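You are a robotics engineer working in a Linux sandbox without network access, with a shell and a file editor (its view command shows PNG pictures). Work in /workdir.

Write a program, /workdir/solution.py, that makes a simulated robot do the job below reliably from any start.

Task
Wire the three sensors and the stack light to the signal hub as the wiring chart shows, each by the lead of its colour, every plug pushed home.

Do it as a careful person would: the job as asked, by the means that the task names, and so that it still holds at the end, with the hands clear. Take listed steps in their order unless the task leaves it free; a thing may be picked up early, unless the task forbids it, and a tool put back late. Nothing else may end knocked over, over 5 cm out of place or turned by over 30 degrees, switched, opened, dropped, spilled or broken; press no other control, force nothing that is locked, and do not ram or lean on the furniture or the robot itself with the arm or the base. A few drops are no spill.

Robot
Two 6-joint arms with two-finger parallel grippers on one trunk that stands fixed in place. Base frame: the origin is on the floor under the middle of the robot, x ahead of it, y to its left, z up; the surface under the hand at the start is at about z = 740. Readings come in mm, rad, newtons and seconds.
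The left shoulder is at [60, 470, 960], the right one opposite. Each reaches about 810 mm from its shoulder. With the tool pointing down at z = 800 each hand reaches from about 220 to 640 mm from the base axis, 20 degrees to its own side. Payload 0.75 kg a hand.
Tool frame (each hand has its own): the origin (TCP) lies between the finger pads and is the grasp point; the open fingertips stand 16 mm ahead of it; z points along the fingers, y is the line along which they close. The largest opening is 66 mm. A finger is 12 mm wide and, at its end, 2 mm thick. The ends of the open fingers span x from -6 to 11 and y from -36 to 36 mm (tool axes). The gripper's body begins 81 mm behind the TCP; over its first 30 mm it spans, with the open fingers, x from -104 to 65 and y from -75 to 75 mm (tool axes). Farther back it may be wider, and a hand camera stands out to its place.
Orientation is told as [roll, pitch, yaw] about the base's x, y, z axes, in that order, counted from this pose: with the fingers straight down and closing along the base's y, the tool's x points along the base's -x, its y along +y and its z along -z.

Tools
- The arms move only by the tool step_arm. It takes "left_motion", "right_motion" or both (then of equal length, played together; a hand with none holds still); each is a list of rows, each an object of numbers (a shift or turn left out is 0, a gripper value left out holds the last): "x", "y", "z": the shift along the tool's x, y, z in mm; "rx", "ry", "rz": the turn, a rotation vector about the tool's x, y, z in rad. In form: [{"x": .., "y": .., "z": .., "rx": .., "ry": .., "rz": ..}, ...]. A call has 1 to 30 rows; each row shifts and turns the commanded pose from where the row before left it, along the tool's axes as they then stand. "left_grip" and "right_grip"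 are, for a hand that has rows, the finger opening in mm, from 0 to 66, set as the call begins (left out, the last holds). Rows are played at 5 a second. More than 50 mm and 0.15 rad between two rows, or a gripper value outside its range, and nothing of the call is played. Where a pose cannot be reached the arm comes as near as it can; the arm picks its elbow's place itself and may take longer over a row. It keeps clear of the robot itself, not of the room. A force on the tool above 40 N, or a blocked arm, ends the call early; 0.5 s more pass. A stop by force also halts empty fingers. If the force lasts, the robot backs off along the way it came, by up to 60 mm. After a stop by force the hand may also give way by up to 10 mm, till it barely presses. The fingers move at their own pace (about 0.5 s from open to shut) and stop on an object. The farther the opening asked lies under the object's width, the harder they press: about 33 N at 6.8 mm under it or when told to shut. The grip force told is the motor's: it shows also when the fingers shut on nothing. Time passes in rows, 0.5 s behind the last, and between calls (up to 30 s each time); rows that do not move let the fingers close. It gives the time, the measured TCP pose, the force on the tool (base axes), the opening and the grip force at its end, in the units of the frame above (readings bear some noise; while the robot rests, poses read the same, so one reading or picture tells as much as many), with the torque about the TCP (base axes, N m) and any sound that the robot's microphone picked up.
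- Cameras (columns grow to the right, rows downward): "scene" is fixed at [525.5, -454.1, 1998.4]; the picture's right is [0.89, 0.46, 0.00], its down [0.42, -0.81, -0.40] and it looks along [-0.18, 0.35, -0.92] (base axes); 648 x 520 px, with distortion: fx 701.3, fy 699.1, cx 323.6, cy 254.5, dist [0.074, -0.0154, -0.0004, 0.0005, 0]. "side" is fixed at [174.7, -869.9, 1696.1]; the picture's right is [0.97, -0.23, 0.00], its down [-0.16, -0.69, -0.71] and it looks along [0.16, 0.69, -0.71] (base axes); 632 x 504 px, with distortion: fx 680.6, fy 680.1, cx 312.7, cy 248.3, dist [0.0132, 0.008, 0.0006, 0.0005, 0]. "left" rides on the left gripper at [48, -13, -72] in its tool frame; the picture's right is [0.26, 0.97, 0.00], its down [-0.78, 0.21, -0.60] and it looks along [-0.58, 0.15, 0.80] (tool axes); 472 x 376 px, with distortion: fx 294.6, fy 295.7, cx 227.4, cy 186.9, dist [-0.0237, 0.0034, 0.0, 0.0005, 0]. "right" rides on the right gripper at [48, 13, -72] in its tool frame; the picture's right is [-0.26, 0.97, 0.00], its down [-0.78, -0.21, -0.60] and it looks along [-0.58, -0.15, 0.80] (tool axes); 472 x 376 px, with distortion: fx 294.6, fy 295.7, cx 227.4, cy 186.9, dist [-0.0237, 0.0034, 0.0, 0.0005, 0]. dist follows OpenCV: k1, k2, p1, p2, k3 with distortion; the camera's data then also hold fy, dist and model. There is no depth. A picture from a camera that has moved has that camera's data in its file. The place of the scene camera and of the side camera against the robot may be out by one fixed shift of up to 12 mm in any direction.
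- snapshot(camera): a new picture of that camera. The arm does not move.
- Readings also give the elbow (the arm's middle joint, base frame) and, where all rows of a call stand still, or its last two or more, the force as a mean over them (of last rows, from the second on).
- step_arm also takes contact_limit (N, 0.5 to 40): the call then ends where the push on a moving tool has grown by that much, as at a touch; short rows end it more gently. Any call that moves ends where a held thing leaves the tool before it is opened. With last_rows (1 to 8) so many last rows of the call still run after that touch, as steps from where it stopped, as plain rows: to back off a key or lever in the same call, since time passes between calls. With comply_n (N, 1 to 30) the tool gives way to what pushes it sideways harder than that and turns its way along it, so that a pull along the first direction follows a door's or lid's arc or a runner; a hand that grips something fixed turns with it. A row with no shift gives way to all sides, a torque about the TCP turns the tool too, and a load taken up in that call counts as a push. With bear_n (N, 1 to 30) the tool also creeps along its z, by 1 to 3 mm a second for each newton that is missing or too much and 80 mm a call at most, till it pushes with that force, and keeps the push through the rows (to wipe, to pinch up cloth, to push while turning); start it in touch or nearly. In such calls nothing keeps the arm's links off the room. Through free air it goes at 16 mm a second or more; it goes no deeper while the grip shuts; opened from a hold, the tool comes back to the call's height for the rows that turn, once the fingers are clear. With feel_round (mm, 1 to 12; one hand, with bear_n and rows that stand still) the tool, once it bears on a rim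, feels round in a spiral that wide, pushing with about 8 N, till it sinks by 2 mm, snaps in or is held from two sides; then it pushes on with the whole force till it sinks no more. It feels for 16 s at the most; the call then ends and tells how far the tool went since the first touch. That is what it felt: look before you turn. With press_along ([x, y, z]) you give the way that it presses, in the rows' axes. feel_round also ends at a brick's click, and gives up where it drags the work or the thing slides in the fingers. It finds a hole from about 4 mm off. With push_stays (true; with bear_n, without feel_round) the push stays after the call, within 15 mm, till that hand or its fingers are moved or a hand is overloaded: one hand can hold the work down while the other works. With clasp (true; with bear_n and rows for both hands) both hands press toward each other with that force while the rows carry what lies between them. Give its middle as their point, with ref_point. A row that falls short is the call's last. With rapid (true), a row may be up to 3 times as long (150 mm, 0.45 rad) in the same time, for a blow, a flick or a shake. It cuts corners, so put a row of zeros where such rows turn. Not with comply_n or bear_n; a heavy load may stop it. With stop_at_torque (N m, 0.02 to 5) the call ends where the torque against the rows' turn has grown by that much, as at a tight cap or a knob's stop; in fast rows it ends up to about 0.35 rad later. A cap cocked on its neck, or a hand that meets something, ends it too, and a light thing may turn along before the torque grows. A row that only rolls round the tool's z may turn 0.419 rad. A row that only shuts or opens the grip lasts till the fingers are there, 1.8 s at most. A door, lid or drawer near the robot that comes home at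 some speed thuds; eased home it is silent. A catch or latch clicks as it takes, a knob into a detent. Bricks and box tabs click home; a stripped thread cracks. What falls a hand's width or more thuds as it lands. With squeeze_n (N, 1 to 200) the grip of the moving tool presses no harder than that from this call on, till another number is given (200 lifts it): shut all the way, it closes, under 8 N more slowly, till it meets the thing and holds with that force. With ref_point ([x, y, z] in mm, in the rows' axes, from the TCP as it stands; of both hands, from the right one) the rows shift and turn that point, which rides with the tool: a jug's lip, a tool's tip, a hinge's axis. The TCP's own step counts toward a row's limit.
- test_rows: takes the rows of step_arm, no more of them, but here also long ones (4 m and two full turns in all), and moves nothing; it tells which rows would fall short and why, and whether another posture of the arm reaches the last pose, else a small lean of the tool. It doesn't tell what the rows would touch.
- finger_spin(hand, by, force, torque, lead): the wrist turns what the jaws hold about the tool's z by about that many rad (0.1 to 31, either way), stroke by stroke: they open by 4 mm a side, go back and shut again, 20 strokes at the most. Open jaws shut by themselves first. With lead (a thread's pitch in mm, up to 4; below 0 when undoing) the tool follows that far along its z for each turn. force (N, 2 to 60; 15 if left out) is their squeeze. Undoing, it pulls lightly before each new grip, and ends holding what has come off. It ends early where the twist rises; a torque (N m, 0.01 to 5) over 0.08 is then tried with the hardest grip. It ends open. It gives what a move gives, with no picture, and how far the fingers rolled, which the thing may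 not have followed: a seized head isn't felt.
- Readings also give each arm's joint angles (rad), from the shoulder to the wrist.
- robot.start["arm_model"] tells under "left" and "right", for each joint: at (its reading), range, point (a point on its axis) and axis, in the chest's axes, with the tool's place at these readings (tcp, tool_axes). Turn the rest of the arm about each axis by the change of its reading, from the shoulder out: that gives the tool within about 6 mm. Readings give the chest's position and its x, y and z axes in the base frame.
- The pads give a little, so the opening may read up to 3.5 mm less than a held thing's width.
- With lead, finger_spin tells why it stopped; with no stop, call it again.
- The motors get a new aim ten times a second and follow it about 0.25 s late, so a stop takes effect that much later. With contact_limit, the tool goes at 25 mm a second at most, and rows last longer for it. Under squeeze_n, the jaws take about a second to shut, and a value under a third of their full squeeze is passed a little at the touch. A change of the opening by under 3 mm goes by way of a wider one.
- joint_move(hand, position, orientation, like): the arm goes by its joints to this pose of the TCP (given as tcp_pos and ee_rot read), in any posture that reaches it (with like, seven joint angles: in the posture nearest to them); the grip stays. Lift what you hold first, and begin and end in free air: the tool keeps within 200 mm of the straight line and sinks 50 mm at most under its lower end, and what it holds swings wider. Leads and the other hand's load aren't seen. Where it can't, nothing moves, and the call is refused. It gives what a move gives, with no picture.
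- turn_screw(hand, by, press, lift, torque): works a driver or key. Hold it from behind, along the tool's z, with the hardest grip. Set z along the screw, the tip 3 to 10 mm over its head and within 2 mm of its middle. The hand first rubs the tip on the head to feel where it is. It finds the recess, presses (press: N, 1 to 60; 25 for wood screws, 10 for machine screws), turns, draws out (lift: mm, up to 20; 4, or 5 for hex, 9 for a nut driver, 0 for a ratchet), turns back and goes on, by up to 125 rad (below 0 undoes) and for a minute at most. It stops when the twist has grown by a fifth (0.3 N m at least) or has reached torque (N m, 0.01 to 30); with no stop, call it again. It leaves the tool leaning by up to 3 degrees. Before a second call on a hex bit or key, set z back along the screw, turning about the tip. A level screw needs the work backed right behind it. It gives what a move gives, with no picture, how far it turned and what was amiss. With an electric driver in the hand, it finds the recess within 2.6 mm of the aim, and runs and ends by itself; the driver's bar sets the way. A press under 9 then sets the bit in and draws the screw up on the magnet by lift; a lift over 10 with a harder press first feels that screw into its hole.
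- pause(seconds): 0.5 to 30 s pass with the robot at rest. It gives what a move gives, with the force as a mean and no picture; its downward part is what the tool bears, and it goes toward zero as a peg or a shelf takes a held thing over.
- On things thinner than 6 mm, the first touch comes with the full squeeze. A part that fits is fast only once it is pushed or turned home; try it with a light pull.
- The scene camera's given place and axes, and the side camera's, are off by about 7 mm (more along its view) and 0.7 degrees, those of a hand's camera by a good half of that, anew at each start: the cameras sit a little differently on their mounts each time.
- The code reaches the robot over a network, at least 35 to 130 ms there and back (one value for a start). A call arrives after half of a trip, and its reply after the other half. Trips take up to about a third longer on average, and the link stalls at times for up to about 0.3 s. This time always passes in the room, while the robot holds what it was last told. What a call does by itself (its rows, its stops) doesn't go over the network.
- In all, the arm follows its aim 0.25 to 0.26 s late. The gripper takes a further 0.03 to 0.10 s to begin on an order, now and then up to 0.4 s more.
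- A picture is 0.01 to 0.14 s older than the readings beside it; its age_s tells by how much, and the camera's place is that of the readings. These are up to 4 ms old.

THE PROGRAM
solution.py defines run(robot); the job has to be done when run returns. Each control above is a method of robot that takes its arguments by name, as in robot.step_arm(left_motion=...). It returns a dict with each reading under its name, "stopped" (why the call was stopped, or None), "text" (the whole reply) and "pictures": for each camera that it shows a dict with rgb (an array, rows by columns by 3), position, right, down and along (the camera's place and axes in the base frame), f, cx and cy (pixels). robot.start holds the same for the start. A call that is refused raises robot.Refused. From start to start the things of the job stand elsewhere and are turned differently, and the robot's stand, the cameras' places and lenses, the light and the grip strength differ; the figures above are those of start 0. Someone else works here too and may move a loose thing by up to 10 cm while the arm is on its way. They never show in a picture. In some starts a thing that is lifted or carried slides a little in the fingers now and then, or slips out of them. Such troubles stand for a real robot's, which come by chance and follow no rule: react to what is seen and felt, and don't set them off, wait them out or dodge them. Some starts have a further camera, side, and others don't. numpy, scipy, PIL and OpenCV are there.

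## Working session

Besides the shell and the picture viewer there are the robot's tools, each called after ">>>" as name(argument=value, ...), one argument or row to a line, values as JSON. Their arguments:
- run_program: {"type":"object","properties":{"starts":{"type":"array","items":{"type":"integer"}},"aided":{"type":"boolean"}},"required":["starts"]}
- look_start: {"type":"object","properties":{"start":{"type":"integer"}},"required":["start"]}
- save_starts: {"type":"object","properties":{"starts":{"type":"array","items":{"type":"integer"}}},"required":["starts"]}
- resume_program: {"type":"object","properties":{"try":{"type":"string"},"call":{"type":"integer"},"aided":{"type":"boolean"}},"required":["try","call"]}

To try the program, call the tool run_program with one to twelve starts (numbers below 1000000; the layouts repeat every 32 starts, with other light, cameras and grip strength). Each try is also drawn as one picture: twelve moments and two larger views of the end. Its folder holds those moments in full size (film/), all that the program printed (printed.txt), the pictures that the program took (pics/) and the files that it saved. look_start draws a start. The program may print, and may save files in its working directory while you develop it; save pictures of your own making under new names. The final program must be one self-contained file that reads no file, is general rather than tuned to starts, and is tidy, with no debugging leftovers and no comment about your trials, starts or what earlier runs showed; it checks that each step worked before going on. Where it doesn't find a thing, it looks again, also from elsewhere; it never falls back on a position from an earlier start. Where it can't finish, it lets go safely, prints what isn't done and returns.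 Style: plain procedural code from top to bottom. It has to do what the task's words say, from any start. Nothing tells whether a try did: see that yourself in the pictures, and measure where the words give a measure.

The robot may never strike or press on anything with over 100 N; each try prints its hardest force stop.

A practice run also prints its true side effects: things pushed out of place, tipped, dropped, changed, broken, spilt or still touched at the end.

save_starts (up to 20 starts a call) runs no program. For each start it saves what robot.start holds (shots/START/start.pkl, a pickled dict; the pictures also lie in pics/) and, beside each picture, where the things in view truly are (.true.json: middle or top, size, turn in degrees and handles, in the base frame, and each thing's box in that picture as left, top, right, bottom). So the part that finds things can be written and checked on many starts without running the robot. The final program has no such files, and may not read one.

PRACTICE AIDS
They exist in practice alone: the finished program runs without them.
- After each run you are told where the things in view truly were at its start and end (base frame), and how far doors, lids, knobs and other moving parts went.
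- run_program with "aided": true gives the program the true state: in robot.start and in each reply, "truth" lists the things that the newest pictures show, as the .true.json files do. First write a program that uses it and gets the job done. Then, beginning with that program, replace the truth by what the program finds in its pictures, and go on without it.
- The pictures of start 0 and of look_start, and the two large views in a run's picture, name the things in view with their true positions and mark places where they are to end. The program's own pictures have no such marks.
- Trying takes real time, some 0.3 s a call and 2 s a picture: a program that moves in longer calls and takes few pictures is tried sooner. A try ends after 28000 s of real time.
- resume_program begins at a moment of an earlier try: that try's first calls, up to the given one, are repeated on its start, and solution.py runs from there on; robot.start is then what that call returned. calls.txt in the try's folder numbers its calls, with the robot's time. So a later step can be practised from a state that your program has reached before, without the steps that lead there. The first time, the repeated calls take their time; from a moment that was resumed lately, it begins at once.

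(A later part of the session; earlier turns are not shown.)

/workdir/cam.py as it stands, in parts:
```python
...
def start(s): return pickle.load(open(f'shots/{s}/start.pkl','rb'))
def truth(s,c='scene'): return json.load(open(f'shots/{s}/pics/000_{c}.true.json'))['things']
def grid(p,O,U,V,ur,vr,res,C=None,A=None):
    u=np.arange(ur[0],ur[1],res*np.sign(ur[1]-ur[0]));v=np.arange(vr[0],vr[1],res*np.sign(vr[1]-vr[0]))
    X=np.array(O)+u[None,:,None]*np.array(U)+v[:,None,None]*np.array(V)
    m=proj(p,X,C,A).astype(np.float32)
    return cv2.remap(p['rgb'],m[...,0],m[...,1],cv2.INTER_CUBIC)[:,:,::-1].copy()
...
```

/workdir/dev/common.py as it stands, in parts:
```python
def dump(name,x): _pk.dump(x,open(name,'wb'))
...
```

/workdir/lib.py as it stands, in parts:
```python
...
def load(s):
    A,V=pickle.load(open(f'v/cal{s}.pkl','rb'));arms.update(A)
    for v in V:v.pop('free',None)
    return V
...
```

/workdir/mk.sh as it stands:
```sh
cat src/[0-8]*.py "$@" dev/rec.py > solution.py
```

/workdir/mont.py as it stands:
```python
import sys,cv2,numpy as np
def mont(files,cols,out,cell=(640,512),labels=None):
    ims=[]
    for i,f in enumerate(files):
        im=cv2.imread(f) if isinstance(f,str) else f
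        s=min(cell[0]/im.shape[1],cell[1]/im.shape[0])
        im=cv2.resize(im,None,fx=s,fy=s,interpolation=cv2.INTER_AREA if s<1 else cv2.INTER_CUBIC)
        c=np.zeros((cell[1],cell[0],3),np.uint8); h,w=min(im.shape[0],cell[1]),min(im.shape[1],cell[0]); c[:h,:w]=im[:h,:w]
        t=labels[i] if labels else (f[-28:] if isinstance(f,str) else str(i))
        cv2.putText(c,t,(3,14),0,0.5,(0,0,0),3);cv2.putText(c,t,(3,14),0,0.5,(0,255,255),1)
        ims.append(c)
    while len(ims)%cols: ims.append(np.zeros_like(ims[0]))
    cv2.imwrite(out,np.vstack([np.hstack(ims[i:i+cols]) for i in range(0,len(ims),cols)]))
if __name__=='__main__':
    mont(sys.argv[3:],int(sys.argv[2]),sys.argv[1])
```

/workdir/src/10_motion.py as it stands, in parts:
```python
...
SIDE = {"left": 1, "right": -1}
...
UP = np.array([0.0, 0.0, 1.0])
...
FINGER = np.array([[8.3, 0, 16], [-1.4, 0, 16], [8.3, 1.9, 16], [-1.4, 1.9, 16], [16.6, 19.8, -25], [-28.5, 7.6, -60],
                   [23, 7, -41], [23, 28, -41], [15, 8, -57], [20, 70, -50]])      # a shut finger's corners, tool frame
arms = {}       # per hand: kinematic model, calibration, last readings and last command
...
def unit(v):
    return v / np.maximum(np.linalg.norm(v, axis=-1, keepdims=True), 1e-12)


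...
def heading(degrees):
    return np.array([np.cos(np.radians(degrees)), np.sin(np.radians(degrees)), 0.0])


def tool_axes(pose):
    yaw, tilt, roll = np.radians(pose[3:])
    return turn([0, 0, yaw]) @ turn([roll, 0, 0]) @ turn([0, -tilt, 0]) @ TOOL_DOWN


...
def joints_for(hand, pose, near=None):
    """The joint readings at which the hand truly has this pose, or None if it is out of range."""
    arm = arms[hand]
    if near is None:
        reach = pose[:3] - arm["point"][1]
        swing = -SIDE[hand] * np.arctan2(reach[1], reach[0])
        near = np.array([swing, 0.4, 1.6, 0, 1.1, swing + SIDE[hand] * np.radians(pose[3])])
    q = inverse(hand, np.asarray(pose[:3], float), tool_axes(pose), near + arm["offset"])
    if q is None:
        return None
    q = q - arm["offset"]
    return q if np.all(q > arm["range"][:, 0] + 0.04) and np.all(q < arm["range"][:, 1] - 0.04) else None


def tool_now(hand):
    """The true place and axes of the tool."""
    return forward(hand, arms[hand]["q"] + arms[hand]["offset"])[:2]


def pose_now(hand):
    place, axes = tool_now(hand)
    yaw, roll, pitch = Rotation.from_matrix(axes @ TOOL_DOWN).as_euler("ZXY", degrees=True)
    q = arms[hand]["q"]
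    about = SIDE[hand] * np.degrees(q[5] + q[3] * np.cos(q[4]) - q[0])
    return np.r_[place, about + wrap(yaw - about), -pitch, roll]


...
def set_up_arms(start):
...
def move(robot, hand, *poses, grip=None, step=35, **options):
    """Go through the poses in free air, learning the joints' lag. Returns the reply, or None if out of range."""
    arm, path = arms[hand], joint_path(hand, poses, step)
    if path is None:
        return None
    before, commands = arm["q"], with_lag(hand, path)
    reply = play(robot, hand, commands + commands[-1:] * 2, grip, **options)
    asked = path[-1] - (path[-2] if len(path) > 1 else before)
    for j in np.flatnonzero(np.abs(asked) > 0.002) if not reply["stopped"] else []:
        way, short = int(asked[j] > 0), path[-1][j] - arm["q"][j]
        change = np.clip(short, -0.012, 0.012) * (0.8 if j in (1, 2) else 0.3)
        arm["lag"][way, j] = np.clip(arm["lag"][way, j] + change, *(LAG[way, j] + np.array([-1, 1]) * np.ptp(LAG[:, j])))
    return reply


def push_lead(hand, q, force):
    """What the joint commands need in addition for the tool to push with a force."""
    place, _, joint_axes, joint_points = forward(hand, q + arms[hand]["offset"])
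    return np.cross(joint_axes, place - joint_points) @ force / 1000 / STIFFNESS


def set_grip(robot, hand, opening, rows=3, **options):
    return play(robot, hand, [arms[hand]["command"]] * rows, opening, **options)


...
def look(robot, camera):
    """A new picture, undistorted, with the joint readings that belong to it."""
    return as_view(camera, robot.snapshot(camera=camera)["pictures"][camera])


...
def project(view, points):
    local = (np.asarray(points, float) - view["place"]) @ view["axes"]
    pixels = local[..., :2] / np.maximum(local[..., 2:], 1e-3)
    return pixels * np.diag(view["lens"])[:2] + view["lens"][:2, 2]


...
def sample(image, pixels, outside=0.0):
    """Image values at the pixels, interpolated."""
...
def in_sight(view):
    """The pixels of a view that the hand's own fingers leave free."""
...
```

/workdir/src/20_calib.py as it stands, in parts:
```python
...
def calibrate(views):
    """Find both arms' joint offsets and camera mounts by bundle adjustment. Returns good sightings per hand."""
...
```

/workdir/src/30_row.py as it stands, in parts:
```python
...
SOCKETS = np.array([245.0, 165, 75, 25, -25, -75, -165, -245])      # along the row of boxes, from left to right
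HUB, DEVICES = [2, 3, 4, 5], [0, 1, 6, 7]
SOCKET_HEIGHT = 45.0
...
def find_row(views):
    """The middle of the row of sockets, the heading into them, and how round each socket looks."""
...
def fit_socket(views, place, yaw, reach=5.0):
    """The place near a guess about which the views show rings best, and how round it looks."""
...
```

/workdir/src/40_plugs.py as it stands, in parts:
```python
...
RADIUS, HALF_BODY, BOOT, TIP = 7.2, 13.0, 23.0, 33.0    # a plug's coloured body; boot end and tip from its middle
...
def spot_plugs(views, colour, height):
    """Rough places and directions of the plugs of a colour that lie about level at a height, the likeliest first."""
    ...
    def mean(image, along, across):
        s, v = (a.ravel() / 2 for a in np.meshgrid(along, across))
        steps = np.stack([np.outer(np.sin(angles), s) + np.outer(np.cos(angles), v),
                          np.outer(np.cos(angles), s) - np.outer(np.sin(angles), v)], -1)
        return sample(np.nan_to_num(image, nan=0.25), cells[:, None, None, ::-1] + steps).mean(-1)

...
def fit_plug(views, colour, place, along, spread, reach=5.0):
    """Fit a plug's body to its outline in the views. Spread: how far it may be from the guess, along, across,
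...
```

View /workdir/v/a.png

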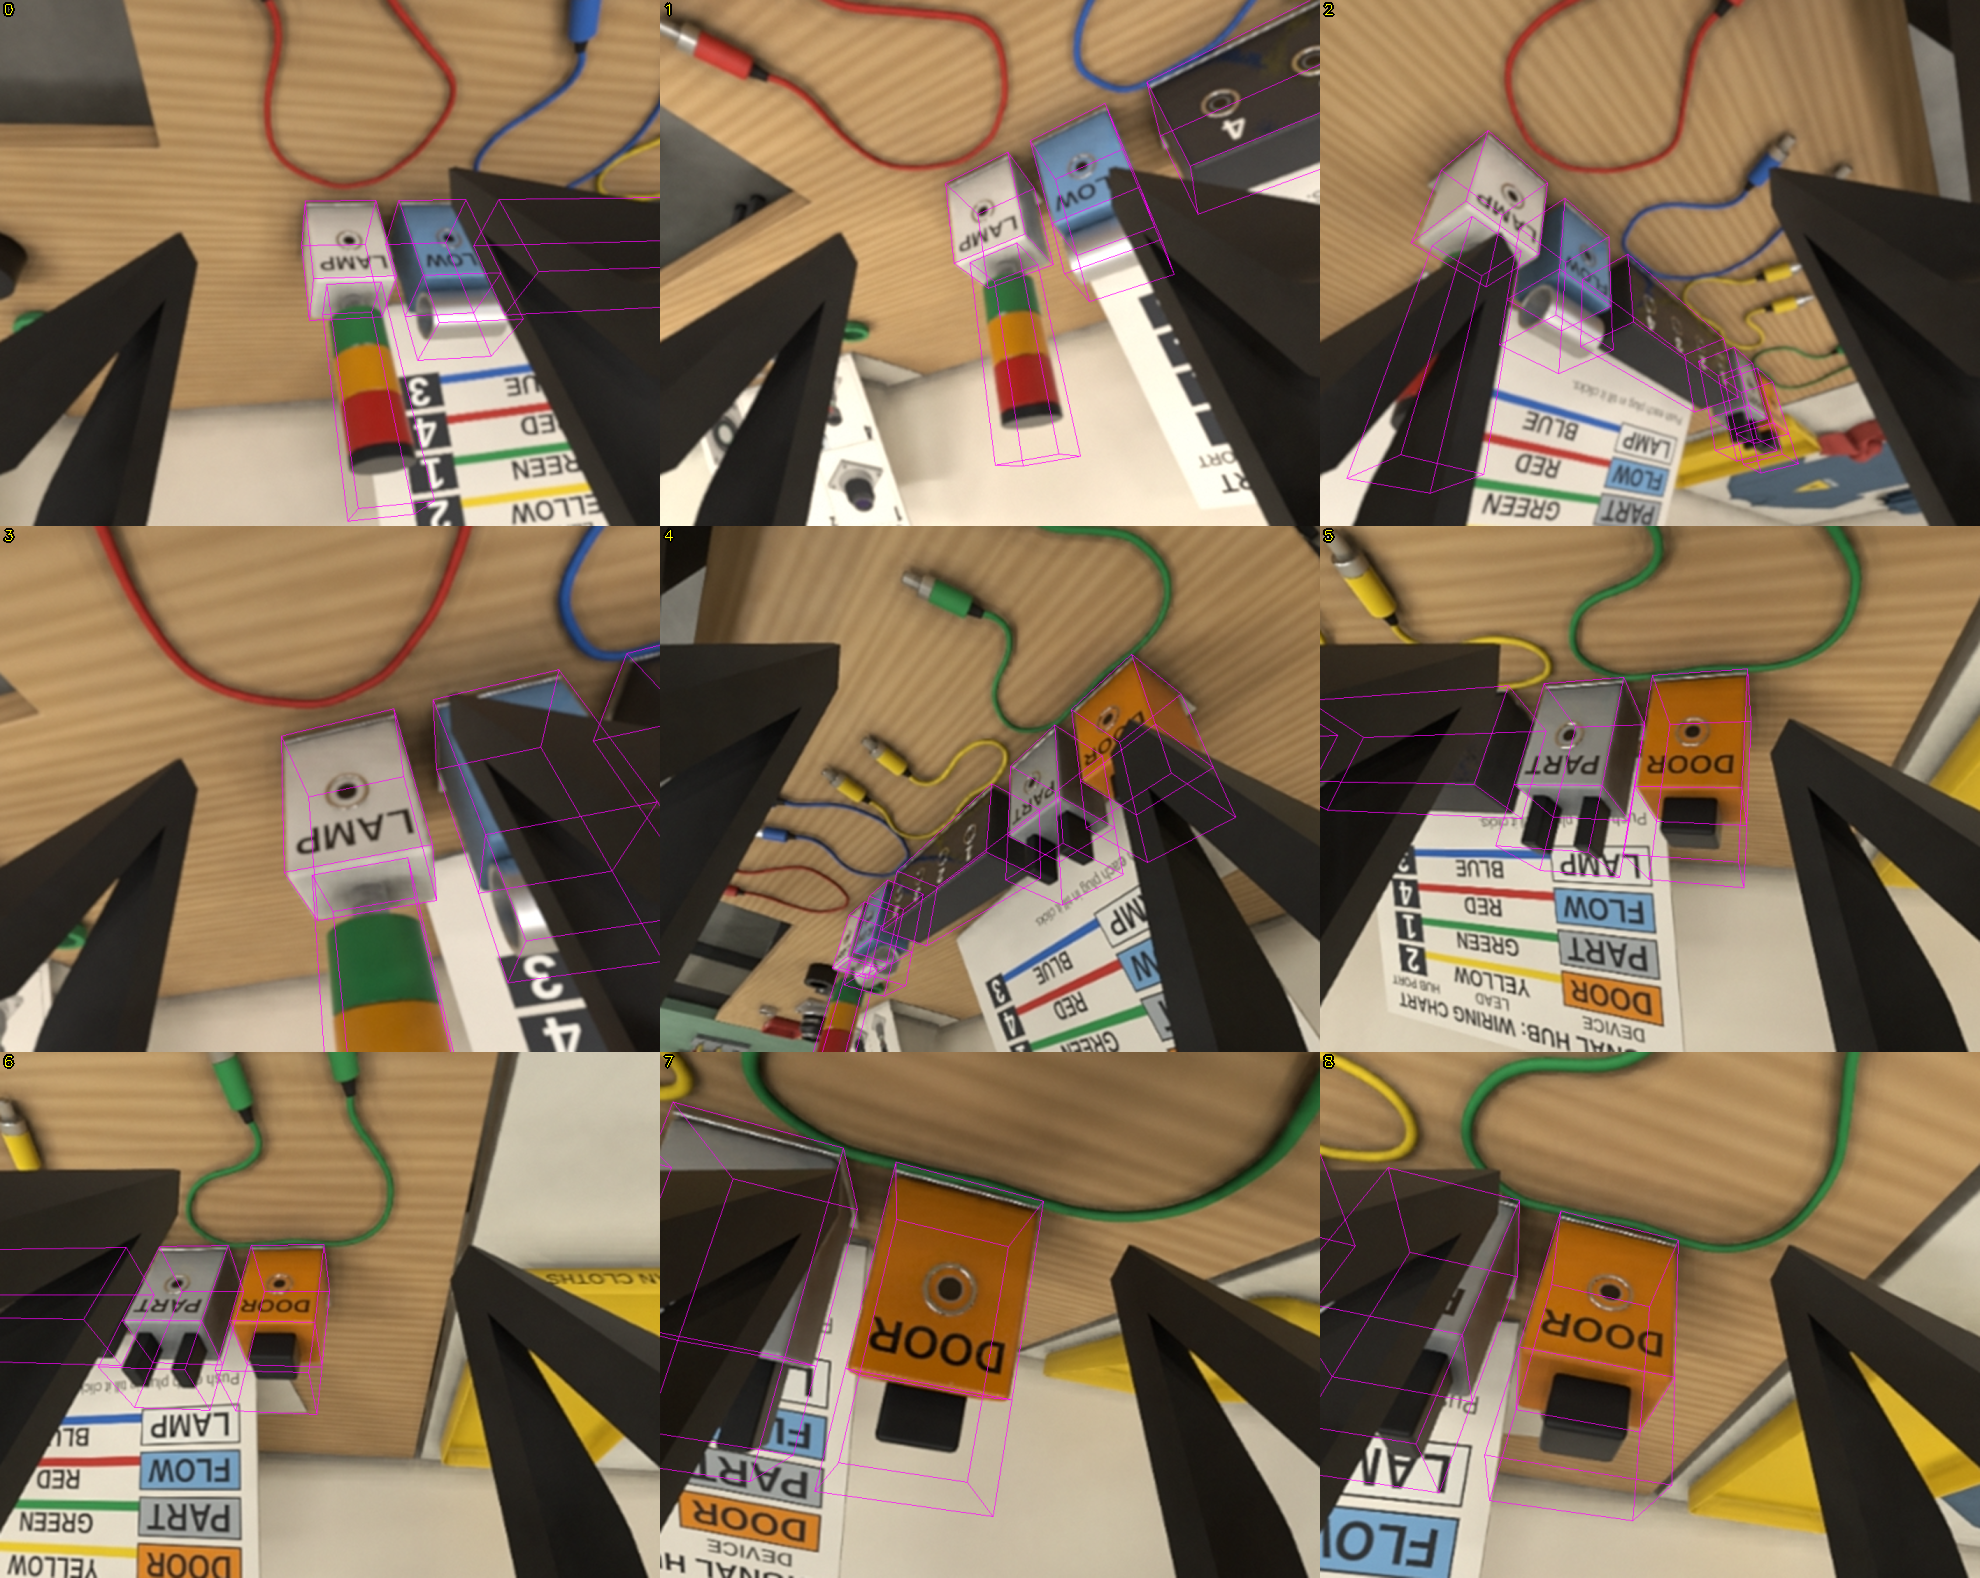

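```bash
cd /workdir; cat > t9.py <<'E'
from cam import *
from mont import mont
out=[]
for s in range(16):
    p=start(s)['pictures']['scene'];T=truth(s)
    im=grid(p,[0,0,742],[0,1,0],[1,0,0],(620,-620),(800,60),2.6)
    for x in range(100,800,100):
        for y in range(-600,601,100):cv2.circle(im,(int((620-y)/2.6),int((800-x)/2.6)),1 if y else 2,(255,0,255),-1)
    out.append(im)
mont(out,4,'v/a.png',cell=(480,286))
E
python t9.py
```

```text
(no output)
```

View /workdir/v/a.png

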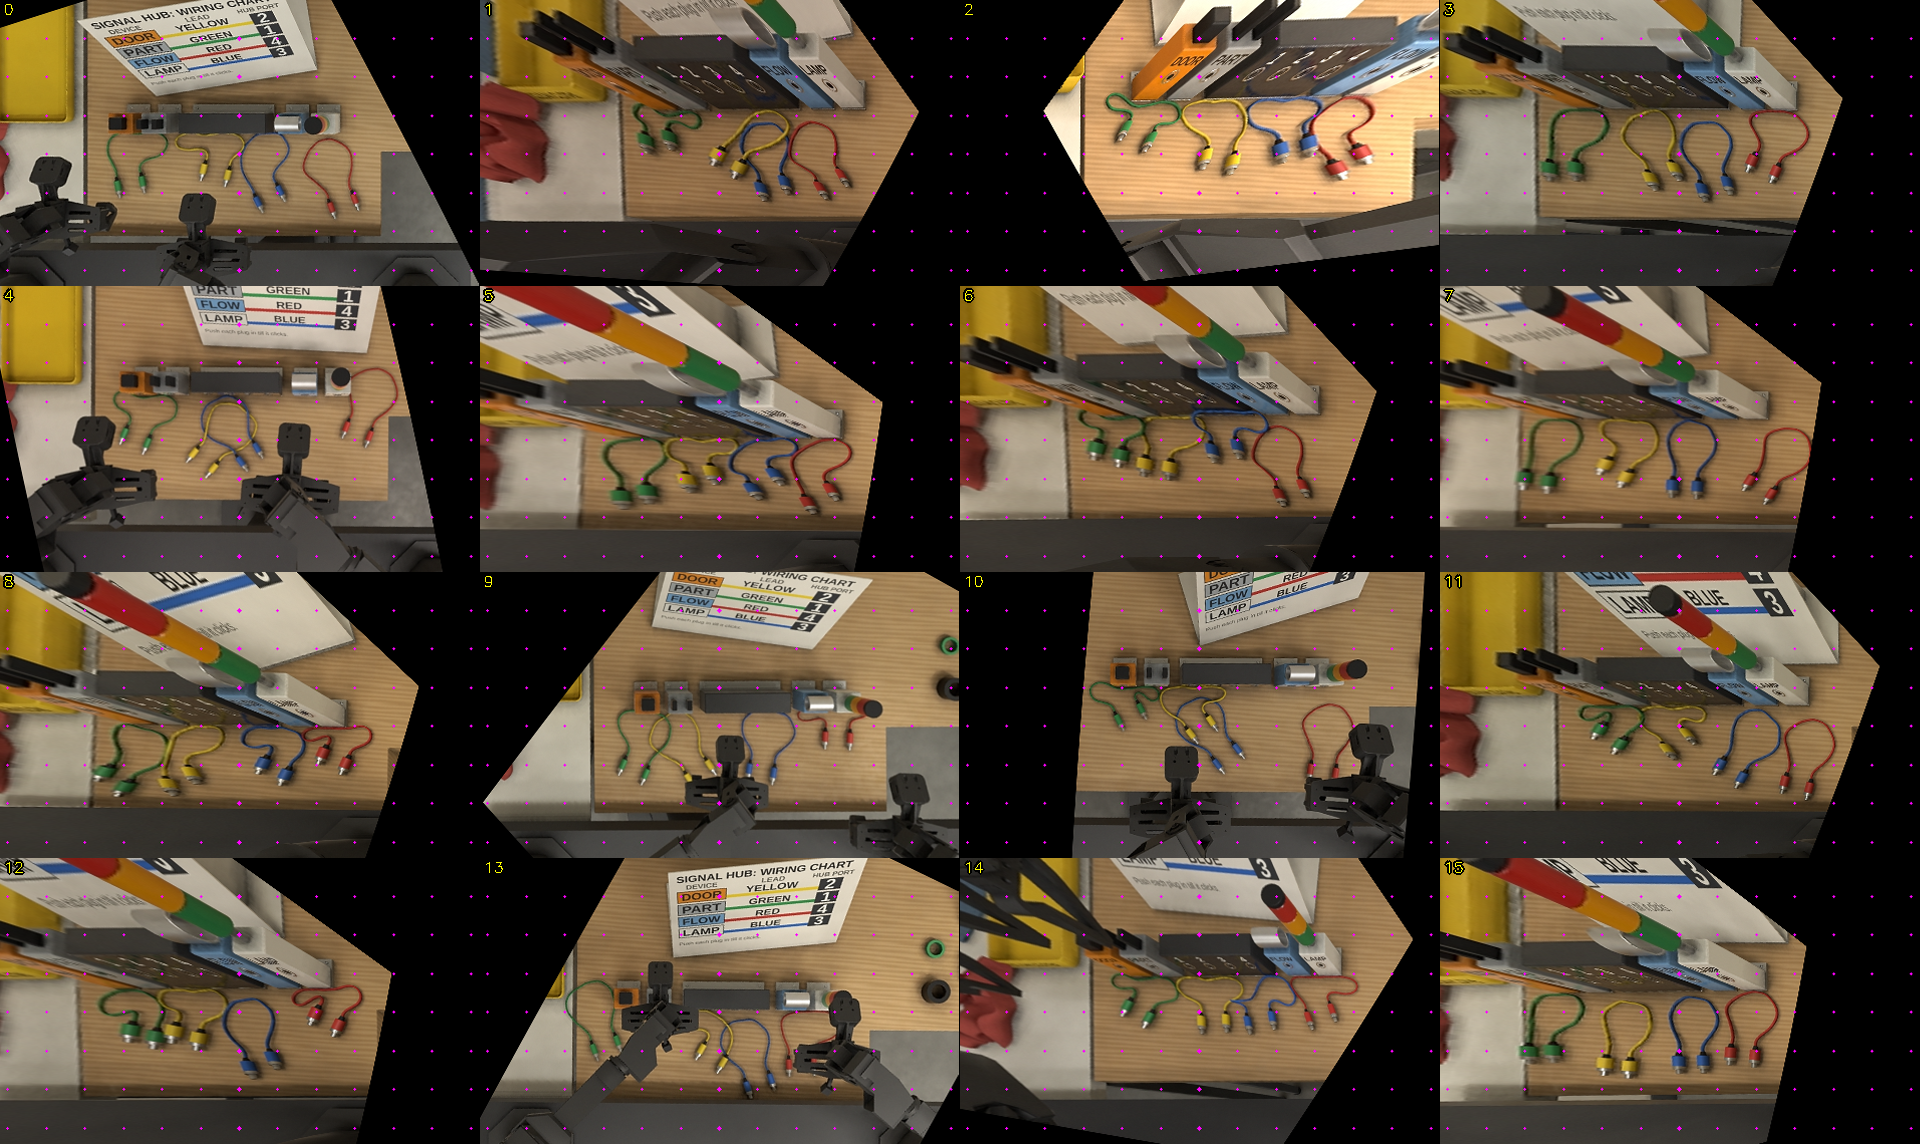

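```bash
cd /workdir; cat > src/50_plan.py <<'E'


# ---------------------------------------------------------------- keeping clear

GRIP_AT = -3.0          # where along a plug's body the fingers take it
OPENING = 28.0
rig = {}                # the row of boxes: origin on the table, axes, yaw, sockets, the lamp's socket, filled sockets


def block(low, high):
    """Points that fill a box."""
    return np.stack(np.meshgrid(*[np.linspace(a, b, int((b - a) / 14) + 2) for a, b in zip(low, high)]), -1).reshape(-1, 3)


HAND_BODY = np.vstack([block([-27, -78, -115], [27, 78, -65]), block([-108, -28, -152], [-27, 28, -95]),
                       block([27, -35, -115], [68, 35, -58]), block([-38, -38, -270], [38, 38, -115])])


def hand_points(gap):
    """Points on the hand, tool frame."""
    shares = np.linspace(0, 1, 9)[:, None, None]
    finger = (1 - shares) * FINGER[:4] + shares * np.array([[23, 7, -57], [-28, 8, -57], [23, 30, -57], [-28, 25, -57]])
    finger = finger.reshape(-1, 3) + [0, gap / 2, 0]
    return np.vstack([finger, finger * [1, -1, 1], HAND_BODY])


def obstacles():
    """Boxes to keep out of, as lowest and highest corners in the rig's axes."""
    lamp = SOCKETS[rig["lamp"]]
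    boxes = [[0, -277, 0, 65, 277, 82], [5, lamp - 22, 0, 50, lamp + 22, 212], [105, -450, 0, 450, 450, 275]]
    boxes += [[6, SOCKETS[k] - 32, 0, 55, SOCKETS[k] + 32, 122] for k in DEVICES]
    boxes += [[-48, SOCKETS[k] - 8, 37, 0, SOCKETS[k] + 8, 53] for k in rig["filled"]]
    return np.array(boxes, float).reshape(-1, 2, 3)


def clearance(pose, points):
    """How far points on a hand at this pose stay from the rig, and the hand's body from the table."""
    local = (pose[:3] + points @ tool_axes(pose).T - rig["origin"]) @ rig["axes"]
    boxes = obstacles()
    outside = np.maximum(boxes[:, None, 0] - local, local - boxes[:, None, 1]).max(2)
    return min(outside.min(), local[points[:, 2] < -50, 2].min() - 15)


def way_is_clear(poses, points):
    least = min(0.5, clearance(poses[0], points) - 1)
    for start, end in zip(poses, poses[1:]):
        count = int(max(np.linalg.norm((end - start)[:3]) / 12, np.linalg.norm((end - start)[3:]) / 5)) + 2
        if any(clearance(pose, points) < least for pose in np.linspace(start, end, count)[1:]):
            return False
    return True


def pose_for(place, grip_point, yaw, tilt, roll=0.0):
    """The pose that brings a point of the tool frame to a place."""
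    pose = np.r_[place, yaw, tilt, roll]
    pose[:3] -= tool_axes(pose) @ grip_point
    return pose


def shifted(pose, shift):
    return pose + np.r_[shift, 0, 0, 0]


def drawn_back(pose, distance):
    return shifted(pose, -distance * tool_axes(pose)[:, 2])


def in_rig(place):
    return (place - rig["origin"]) @ rig["axes"]


def travel(robot, hand, goal, grip=None, height=110):
    """Go to a pose over the leads and round the rig. Returns whether the hand got there."""
    here, arm = pose_now(hand), arms[hand]
    points = hand_points(max(arm["gap"], grip or 0))
    if arm.get("plug"):
        points = np.vstack([points, arm["plug"]["place"] + np.outer([-BOOT, HALF_BODY, TIP + 8], arm["plug"]["along"])])
    for rise, back in ((0, 0), (40, 0), (0, 50), (40, 50), (90, 0), (90, 60), (150, 0), (150, 80), (90, 140)):
        over = [shifted(pose, max(0, rig["origin"][2] + height + rise - pose[2]) * UP - back * rig["axes"][:, 0]) for pose in (here, goal)]
        if way_is_clear([here, *over, goal], points):
            reply = move(robot, hand, *over, goal, grip=grip)
            if reply:
                return not reply["stopped"]
    return False


def park(robot, hand):
    return travel(robot, hand, np.array([200, SIDE[hand] * 430, 1030, 0, 0, 0.0]))


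def grip_point(tilt):
    """Where a plug's axis crosses the pads when the fingertips stand just over the table, tool frame."""
    tilt = np.radians(tilt)
    return np.array([3.5, 0, 16 - (6.5 - 4.8 * abs(np.sin(tilt))) / np.cos(tilt)])


def grasp_pose(hand, plug, lean):
    """The pose that takes a plug with the hand leaning so far along it, or None if it is out of reach."""
    yaw = np.degrees(np.arctan2(plug["along"][1], plug["along"][0]))
    place = plug["place"] + GRIP_AT * plug["along"]
    place[2] = max(place[2], rig["origin"][2] + 6.5)
    tilt = lean + np.degrees(np.arcsin(plug["along"][2]))
    for turned in sorted(yaw + np.array([-360, 0, 360]), key=abs):
        pose = pose_for(place, grip_point(tilt), turned, tilt)
        if all(joints_for(hand, p) is not None for p in (pose, drawn_back(pose, 80))):
            return pose
    return None


def entry_pose(hand, held, socket):
    """The pose that puts a held plug's tip at a socket's mouth, or None if the hand cannot push it home."""
    inward, tilt = rig["axes"][:, 0], np.degrees(np.arctan2(held["along"][2], -held["along"][0]))
    for roll in np.outer([0, 15, 30, 40, 50], [1, -1]).ravel()[1:] * -np.sign(SOCKETS[socket]):
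        pose = pose_for(rig["sockets"][socket], held["place"] + TIP * held["along"], rig["yaw"], tilt, roll)
        ends = shifted(pose, -45 * inward), shifted(pose, (PIN + 1) * inward)
        if all(clearance(p, hand_points(OPENING)) > 1.5 and joints_for(hand, p) is not None for p in ends):
            return pose
    return None


def plan_grasp(hand, plug, socket=None):
    """A lean at which a hand can take a plug and, if a socket is named, bring it home there; or None."""
    for lean in (15, 10, 20, 5, 25, 0, 30, -6, -12, -20):
        pose = grasp_pose(hand, plug, lean)
        if pose is not None and all(clearance(p, hand_points(OPENING)) > 3 for p in (pose, drawn_back(pose, 30), drawn_back(pose, 80))):
            if socket is None or entry_pose(hand, in_hand(plug, pose[:3], tool_axes(pose)), socket) is not None:
                return lean
    return None


def in_hand(plug, place, axes):
    return {"place": axes.T @ (plug["place"] - place), "along": axes.T @ plug["along"]}
E
sed -i 's/^RADIUS, HALF_BODY, BOOT, TIP = 7.2, 13.0, 23.0, 33.0 .*/RADIUS, HALF_BODY, BOOT, TIP = 7.2, 13.0, 23.0, 33.0    # a plug'"'"'s coloured body; boot end and tip from its middle\nPIN = 12.0                                              # how deep a plug goes in/' src/40_plugs.py
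sed -i '/fit_plug.edges/d' src/40_plugs.py
python - <<'E'
s=open('/workdir/src/10_motion.py').read()
s=s.replace("(0.8 if j in (1, 2) else 0.3)","(0.25, 0.7, 0.7, 0.1, 0.15, 0.1)[j]")
s=s.replace("""    return q if np.all(q > arm["range"][:, 0] + 0.04) and np.all(q < arm["range"][:, 1] - 0.04) else None""","""    return q if np.all(q > arm["range"][:, 0] + 0.04) and np.all(q < arm["range"][:, 1] - 0.04) and q[4] > 0.2 else None""")
open('/workdir/src/10_motion.py','w').write(s)
E
cat > src/60_job.py <<'E'


# ---------------------------------------------------------------- the survey

HIGH_VIEWS = [[270, 0, 1020, 0, 0, 0], [270, 150, 1020, 0, 0, 0], [270, 300, 1020, 0, 0, 0], [300, 300, 940, -20, 15, 0],
              [300, 180, 940, 15, 25, 0], [300, 50, 940, -10, 30, 0], [310, -40, 920, 10, 5, 0], [310, 80, 890, 0, 20, 25],
              [310, 200, 890, 0, 10, -25], [310, 260, 890, -30, 30, 0], [310, 300, 990, -70, 10, 0],
              [330, 100, 990, -130, 0, 0], [330, 100, 990, 60, 0, 0]]       # for the left hand; mirrored for the right


def mirrored(hand, pose):
    return np.array(pose, float) * [1, SIDE[hand], 1, SIDE[hand], 1, SIDE[hand]]


def survey(robot):
    """Look the bench over with both hands, calibrate them, and find the sockets. Returns the views."""
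    views = []
    move(robot, "left", mirrored("left", [200, 430, 1030, 0, 0, 0]))
    for hand in ("right", "left"):
        for pose in HIGH_VIEWS:
            if move(robot, hand, mirrored(hand, pose)):
                views.append(look(robot, hand))
        move(robot, hand, mirrored(hand, [200, 430, 1030, 0, 0, 0]))
    calibrate(views)
    middle, yaw, scores = find_row(views)
    set_rig(middle + np.outer(SOCKETS, heading(yaw + 90)))
    rig.update(lamp=7, filled={})
    inward = rig["axes"][:, 0]
    for hand, sockets in (("right", (4, 5, 6, 7)), ("left", (3, 2, 1, 0))):
        for k in sockets:
            for back, up, tilt in ((85, 60, 20), (75, 18, 42))[::1 if k % 2 else -1]:
                if travel(robot, hand, np.r_[rig["sockets"][k] - back * inward + up * UP, yaw, tilt, 0], height=0 if views[-1]["camera"] == hand and in_rig(tool_now(hand)[0])[2] < 130 else 110):
                    views.append(look(robot, hand))
        park(robot, hand)
    calibrate(views)
    set_rig(np.array([fit_socket(views, place, yaw)[0] for place in rig["sockets"]]))
    return views


def set_rig(sockets):
    left = unit(SOCKETS @ (sockets - sockets.mean(0)) * [1, 1, 0])
    inward = np.cross(left, UP)
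    rig.update(sockets=sockets, origin=sockets.mean(0) - SOCKET_HEIGHT * UP, axes=np.array([inward, left, UP]).T,
               yaw=np.degrees(np.arctan2(inward[1], inward[0])))


# ---------------------------------------------------------------- handling one plug

def loose_plugs(views, colour):
    """The plugs of a colour that the views show and that are in no socket."""
    rough = sorted((plug for height in (7.5, 18, 32) for plug in spot_plugs(views, colour, rig["origin"][2] + height)),
                   key=lambda plug: -plug["score"])
    tried, plugs = [], []
    for guess in rough:
        inward, left, _ = in_rig(guess["place"])
        if inward > -8 and abs(left) < 285 or inward > 120 or any(np.linalg.norm(guess["place"] - place) < 20 for place in tried):
            continue
        tried.append(guess["place"])
        showing = [view for view in views if sample(in_sight(view), project(view, guess["place"][None]))[0] > 0.99]
        plug = fit_plug(showing, colour, guess["place"], guess["along"], np.array([4, 4, 4, 0.3, 0.15]))
        seated = [rig["sockets"][k] - (TIP - PIN) * rig["axes"][:, 0] for k in rig["filled"]]
        if plug["fit"] > 0.6 and all(np.linalg.norm(plug["place"] - other) > 13 for other in seated + [p["place"] for p in plugs]):
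            plugs.append(plug)
    return plugs


def search(robot, hand, colour, count):
    """Look over the table from above until so many loose plugs of a colour are seen."""
    views, plugs = [], []
    for group in ([(-250, 90), (-250, 260), (-150, 260), (-150, 90)], [(-150, -80), (-250, -80)], [(-320, 60), (-320, 300), (-220, 400), (-130, 400)]):
        for inward, left in group:
            place = rig["origin"] + rig["axes"] @ [inward, SIDE[hand] * left, 250]
            if travel(robot, hand, np.r_[place, rig["yaw"], -8, 0], grip=66):
                views.append(look(robot, hand))
        plugs = loose_plugs(views, colour)
        if len(plugs) >= count:
            break
    return plugs[:count]


def held_plug(robot, hand, colour):
    """Look at the plug between the fingers and note how it sits. Returns it in the tool frame, or None if it is gone."""
    arm, view = arms[hand], look(robot, hand)
    place, axes = view["tool"]
    plug = fit_plug([view], colour, place + axes @ arm["plug"]["place"], axes @ arm["plug"]["along"], np.array([4, 1, 2, 0.03, 0.2]), 4)
    if plug["fit"] < 0.6 or not 10 < arm["gap"] < 15.5:
        return None
    held = in_hand(plug, place, axes)
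    arm["plug"] = {"place": held["place"] * [1, 0.5, 1], "along": unit(held["along"] * [1, 0.3, 1])}
    return arm["plug"]


def pick_up(robot, hand, colour, plug, lean):
    """Take a plug, following it with the camera on the way down. Returns whether the hand holds it."""
    if not travel(robot, hand, drawn_back(grasp_pose(hand, plug, lean), 80), grip=OPENING):
        return False
    for distance in (25, 0):
        view = look(robot, hand)
        near = [p for p in loose_plugs([view], colour) if np.linalg.norm(p["place"] - plug["place"]) < 15]
        seen = fit_plug([view], colour, plug["place"], plug["along"], np.array([3, 3, 2, 0.2, 0.07]))
        plug = max(near + [seen], key=lambda p: p["fit"] + 0.1 * (p is seen))
        pose = grasp_pose(hand, plug, lean)
        if plug["fit"] < 0.6 or pose is None or clearance(pose, hand_points(OPENING)) < 0:
            return False
        reply = move(robot, hand, drawn_back(pose, distance + 8), drawn_back(pose, distance), step=15)
        if not reply or reply["stopped"]:
            return False
    if np.linalg.norm(tool_now(hand)[0] - pose[:3]) > 1.5:
        move(robot, hand, pose)
    set_grip(robot, hand, 0, 5)
    arms[hand]["plug"] = in_hand(plug, *tool_now(hand))
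    if 10 < arms[hand]["gap"] < 15.5:
        move(robot, hand, shifted(pose, 25 * UP))
        if held_plug(robot, hand, colour):
            return True
        move(robot, hand, shifted(pose, 3 * UP))
    let_go(robot, hand)
    return False


def let_go(robot, hand):
    set_grip(robot, hand, OPENING)
    arms[hand]["plug"] = None
    move(robot, hand, drawn_back(pose_now(hand), 35), step=15)


def push_home(robot, hand, mouth):
    """From just before a socket, push the held plug in until it clicks. Returns whether it did."""
    arm, inward = arms[hand], rig["axes"][:, 0]
    start, end = (joints_for(hand, shifted(mouth, depth * inward), arm["q"]) for depth in (0, PIN))
    lead = arm["lag"][(end > start).astype(int), range(6)]

    def push(depth, force):
        q = start + (end - start) * depth / PIN
        reply = play(robot, hand, [q + lead + push_lead(hand, q, force * inward)] * 2)
        return (tool_now(hand)[0] - mouth[:3]) @ inward, "snap" in str(reply.get("heard")), reply["stopped"]

    clicked = False
    for depth, force, least in ((3, 0, -9), (7, 1, -9), (11, 3, 2.5), (PIN, 9, 4), (PIN, 14, 4), (PIN, 18, 4), (PIN, 22, 4), (PIN, 26, 4)):
        reached, clicked, stopped = push(depth, force)
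        if clicked or stopped or reached < least:
            break
    if clicked:
        push(PIN, force + 2)
    play(robot, hand, [arm["q"] + arm["lag"].mean(0)] * 2)
    return clicked


def insert(robot, hand, colour, socket):
    """Bring the held plug to a socket and push it home. Returns whether it is in."""
    inward, left = rig["axes"][:, 0], rig["axes"][:, 1]
    mouth = entry_pose(hand, arms[hand]["plug"], socket)
    if mouth is None or not travel(robot, hand, shifted(mouth, -42 * inward), height=CARRY):
        return False
    for aside, up in ((0, 0), (0, 0), (0, 2), (0, -2), (2, 0), (-2, 0)):
        for distance in (28, 17, 9, 3):
            if distance in (28, 9):
                held = held_plug(robot, hand, colour)
                mouth = held and entry_pose(hand, held, socket)
                if mouth is None:
                    return False
                mouth = shifted(mouth, aside * left + up * UP)
            move(robot, hand, shifted(mouth, -distance * inward), step=10)
        if push_home(robot, hand, mouth):
            let_go(robot, hand)
            rig["filled"][socket] = colour
            return True
        move(robot, hand, shifted(mouth, -10 * inward), shifted(mouth, -42 * inward), step=12)
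    return False


def put_down(robot, hand):
    """Lay a held plug on the table, pointing at the row."""
    held = arms[hand]["plug"]
    left = np.clip(in_rig(tool_now(hand)[0])[1], -250, 250)
    tilt = np.degrees(np.arctan2(held["along"][2], -held["along"][0]))
    pose = pose_for(rig["origin"] + rig["axes"] @ [-130, left, 10], held["place"], rig["yaw"], tilt)
    if arms[hand]["gap"] > 3:
        travel(robot, hand, pose)
    let_go(robot, hand)


def plug_in(robot, colour, socket, count):
    """Put one of a lead's loose plugs into a socket. Returns whether that worked."""
    hand = "left" if SOCKETS[socket] > 0 else "right"
    for _ in range(5):
        plugs = sorted(search(robot, hand, colour, count), key=lambda plug: -OUTER * SIDE[hand] * plug["place"][1])
        plans = [(plug, plan_grasp(hand, plug, aim)) for aim in (socket, None) for plug in plugs]
        plug, lean = next(((plug, lean) for plug, lean in plans if lean is not None), (None, None))
        if plug and pick_up(robot, hand, colour, plug, lean):
            if insert(robot, hand, colour, socket):
                return True
            put_down(robot, hand)
    return False


CARRY, OUTER = 110, 1


def run(robot):
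    set_up_arms(robot.start)
    survey(robot)
    for hand, leads in (("left", [("green", 2, 1), ("yellow", 3, 0)]), ("right", [("red", 5, 6), ("blue", 4, 7)])):
        for colour, *sockets in leads:
            for k, socket in enumerate(sockets):
                if not plug_in(robot, colour, socket, 2 - k):
                    print("not done:", colour, socket)
        park(robot, hand)
E
cat > dev/rec.py <<'E'

# ---- development only
import pickle as _pk, time as _tm, traceback as _tb, os as _os
np.set_printoptions(precision=1,suppress=True,linewidth=250)
_LOG=[];_TXT=[];_REPLAY=globals().get('_REPLAY')
def _say(*a):
    _TXT.append('[%d] '%(len(_LOG)-1)+' '.join(str(x) for x in a))
    if globals().get('_ECHO'):print(_TXT[-1])
def _dec(o):
    o=dict(o)
    if 'pictures' in o: o['pictures']={c:{**p,'rgb':cv2.imdecode(p['rgb'],1) if p['rgb'].ndim<3 else p['rgb']} for c,p in o['pictures'].items()}
    return o
class _End(BaseException):pass
class _Rec:
    def __init__(s,r):
        s.r=r;s.old=_pk.load(open(_REPLAY[0],'rb'))[:_REPLAY[1]+1] if _REPLAY else []
        s.start=s.old[0][2] if s.old else r.start; s.Refused=r.Refused if r else KeyError; _LOG.append(('start',{},s.start))
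    def __getattr__(s,n):
        def f(**k):
            if len(_LOG)<len(s.old):
                e=s.old[len(_LOG)];_LOG.append(e)
                if e[0]!=n: raise RuntimeError('replay diverged at %d'%len(_LOG))
                return _dec(e[2])
            if s.r is None: raise _End()
            out=getattr(s.r,n)(**k)
            o=dict(out)
            if 'pictures' in o: o['pictures']={c:{**p,'rgb':cv2.imencode('.png',np.ascontiguousarray(p['rgb']))[1]} for c,p in o['pictures'].items()}
            _LOG.append((n,k,o))
            if o.get('stopped') or o.get('heard'):_say('   !!',o.get('stopped'),o.get('heard'))
            return out
        return f
def _f(x):
    if isinstance(x,dict) and 'along' in x and 'place' in x:
        a=x['along'];tool=np.linalg.norm(x['place'])<60
        return '<%s %s%s>'%((x['place'] if tool else in_rig(x['place'])),'pitch %.1f'%np.degrees(np.arctan2(a[2],-a[0])) if tool else 'yaw %.0f pitch %.0f'%(np.degrees(np.arctan2(a[1],a[0])),np.degrees(np.arcsin(a[2]))),' fit %.2f'%x['fit'] if 'fit' in x else '')
    if isinstance(x,dict) and 'rgb' in x:return 'view'
    if isinstance(x,dict) and 'text' in x:return 'reply'
    if isinstance(x,(list,tuple)):return '%d views'%len(x) if x and isinstance(x[0],dict) and 'rgb' in x[0] else '['+', '.join(map(_f,x))+']'
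    if isinstance(x,_Rec):return ''
    if isinstance(x,(float,np.floating)):return '%.2f'%x
    return str(x)
def _wrap(n,when=None):
    if n not in globals():return
    g=globals()[n]
    def w(*a,**k):
        r=g(*a,**k)
        if when is None or when(r):_say(n,*map(_f,a),'->',_f(r))
        return r
    globals()[n]=w
for _n in 'calibrate find_row read_chart search held_plug pick_up push_home insert put_down plug_in plan_grasp seated drag_lead'.split():_wrap(_n)
for _n in 'travel move'.split():_wrap(_n,lambda r:not r)
_play=play
def play(robot,hand,commands,*a,**k):
    r=_play(robot,hand,commands,*a,**k)
    if 'sockets' in rig and arms[hand].get('plug'):
        p,x=tool_now(hand);t=p+x@(arms[hand]['plug']['place']+TIP*arms[hand]['plug']['along']);d=min(((t-s)@rig['axes'] for s in rig['sockets']),key=np.linalg.norm)
        if np.linalg.norm(d)<16:_say('      tip',d,'F',arms[hand]['force'],'gap',arms[hand]['gap'])
    return r
_run=run
def run(robot):
    t=_tm.time()
    try: _run(_Rec(robot))
    except _End: pass
    except Exception: _say(_tb.format_exc());print(_tb.format_exc()[-600:])
    finally:
        if robot is not None:
            _pk.dump(_LOG,open('rec.pkl','wb'));open('log.txt','w').write('\n'.join(_TXT)+'\n');_pk.dump((arms,rig),open('state.pkl','wb'));print('real %.0f s'%(_tm.time()-t),rig.get('filled'))
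E
sh mk.sh
```

```text
(no output)
```

>>> run_program(
  starts=[0],
  aided=true,
)

```text
start 0: the program ran to its end; ended at 939 s after 663 calls; force stops 3, the hardest at 51 N; side effects: none; picture: runs/011_start0/film.png
truly, at the start (base frame, mm): yellow lead middle [426.0, 60.0, 743.0]; yellow plug middle [357.0, 77.0, 747.0], turned 76.0 degrees; yellow plug middle [341.0, 15.0, 747.0], turned 76.0 degrees; green lead middle [412.0, 253.0, 743.0]; green plug middle [312.0, 295.0, 747.0], turned 101.0 degrees; green plug middle [324.0, 232.0, 747.0], turned 101.0 degrees; red lead middle [372.0, -246.0, 743.0]; red plug middle [258.0, -254.0, 747.0], turned 110.0 degrees; red plug middle [280.0, -314.0, 747.0], turned 110.0 degrees; blue lead middle [390.0, -77.0, 743.0]; blue plug middle [273.0, -65.0, 747.0], turned 116.0 degrees; blue plug middle [301.0, -123.0, 747.0], turned 116.0 degrees; wiring chart middle [677.0, 7.0, 873.0], turned -81.0 degrees
truly, at the end (base frame, mm): yellow lead middle [378.0, 39.0, 764.0]; yellow plug middle [438.0, 26.0, 785.0], turned -92.0 degrees; yellow plug middle [294.0, 48.0, 750.0], turned -156.0 degrees; green lead middle [210.0, 206.0, 749.0]; green plug middle [243.0, 172.0, 748.0], turned -146.0 degrees; green plug middle [295.0, 95.0, 748.0], turned -161.0 degrees; red lead middle [327.0, -120.0, 787.0]; red plug middle [439.0, -165.0, 785.0], turned -90.0 degrees; red plug middle [439.0, -75.0, 785.0], turned -89.0 degrees; blue lead middle [298.0, -38.0, 794.0]; blue plug middle [161.0, -66.0, 721.0], turned -105.0 degrees; blue plug middle [439.0, -25.0, 786.0], turned -89.0 degrees; red wiping cloth middle [380.0, 648.0, 756.0], its own corners [[272.0, 686.0, 742.0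], [272.0, 614.0, 741.0], [479.0, 564.0, 761.0], [378.0, 723.0, 748.0]], 35% lying open; knurled clamp ring middle [505.0, -540.0, 756.0], turned 90.0 degrees
not done: yellow 0
not done: blue 7
real 1089 s {2: 'green', 1: 'green', 3: 'yellow', 5: 'red', 6: 'red', 4: 'blue'}
```

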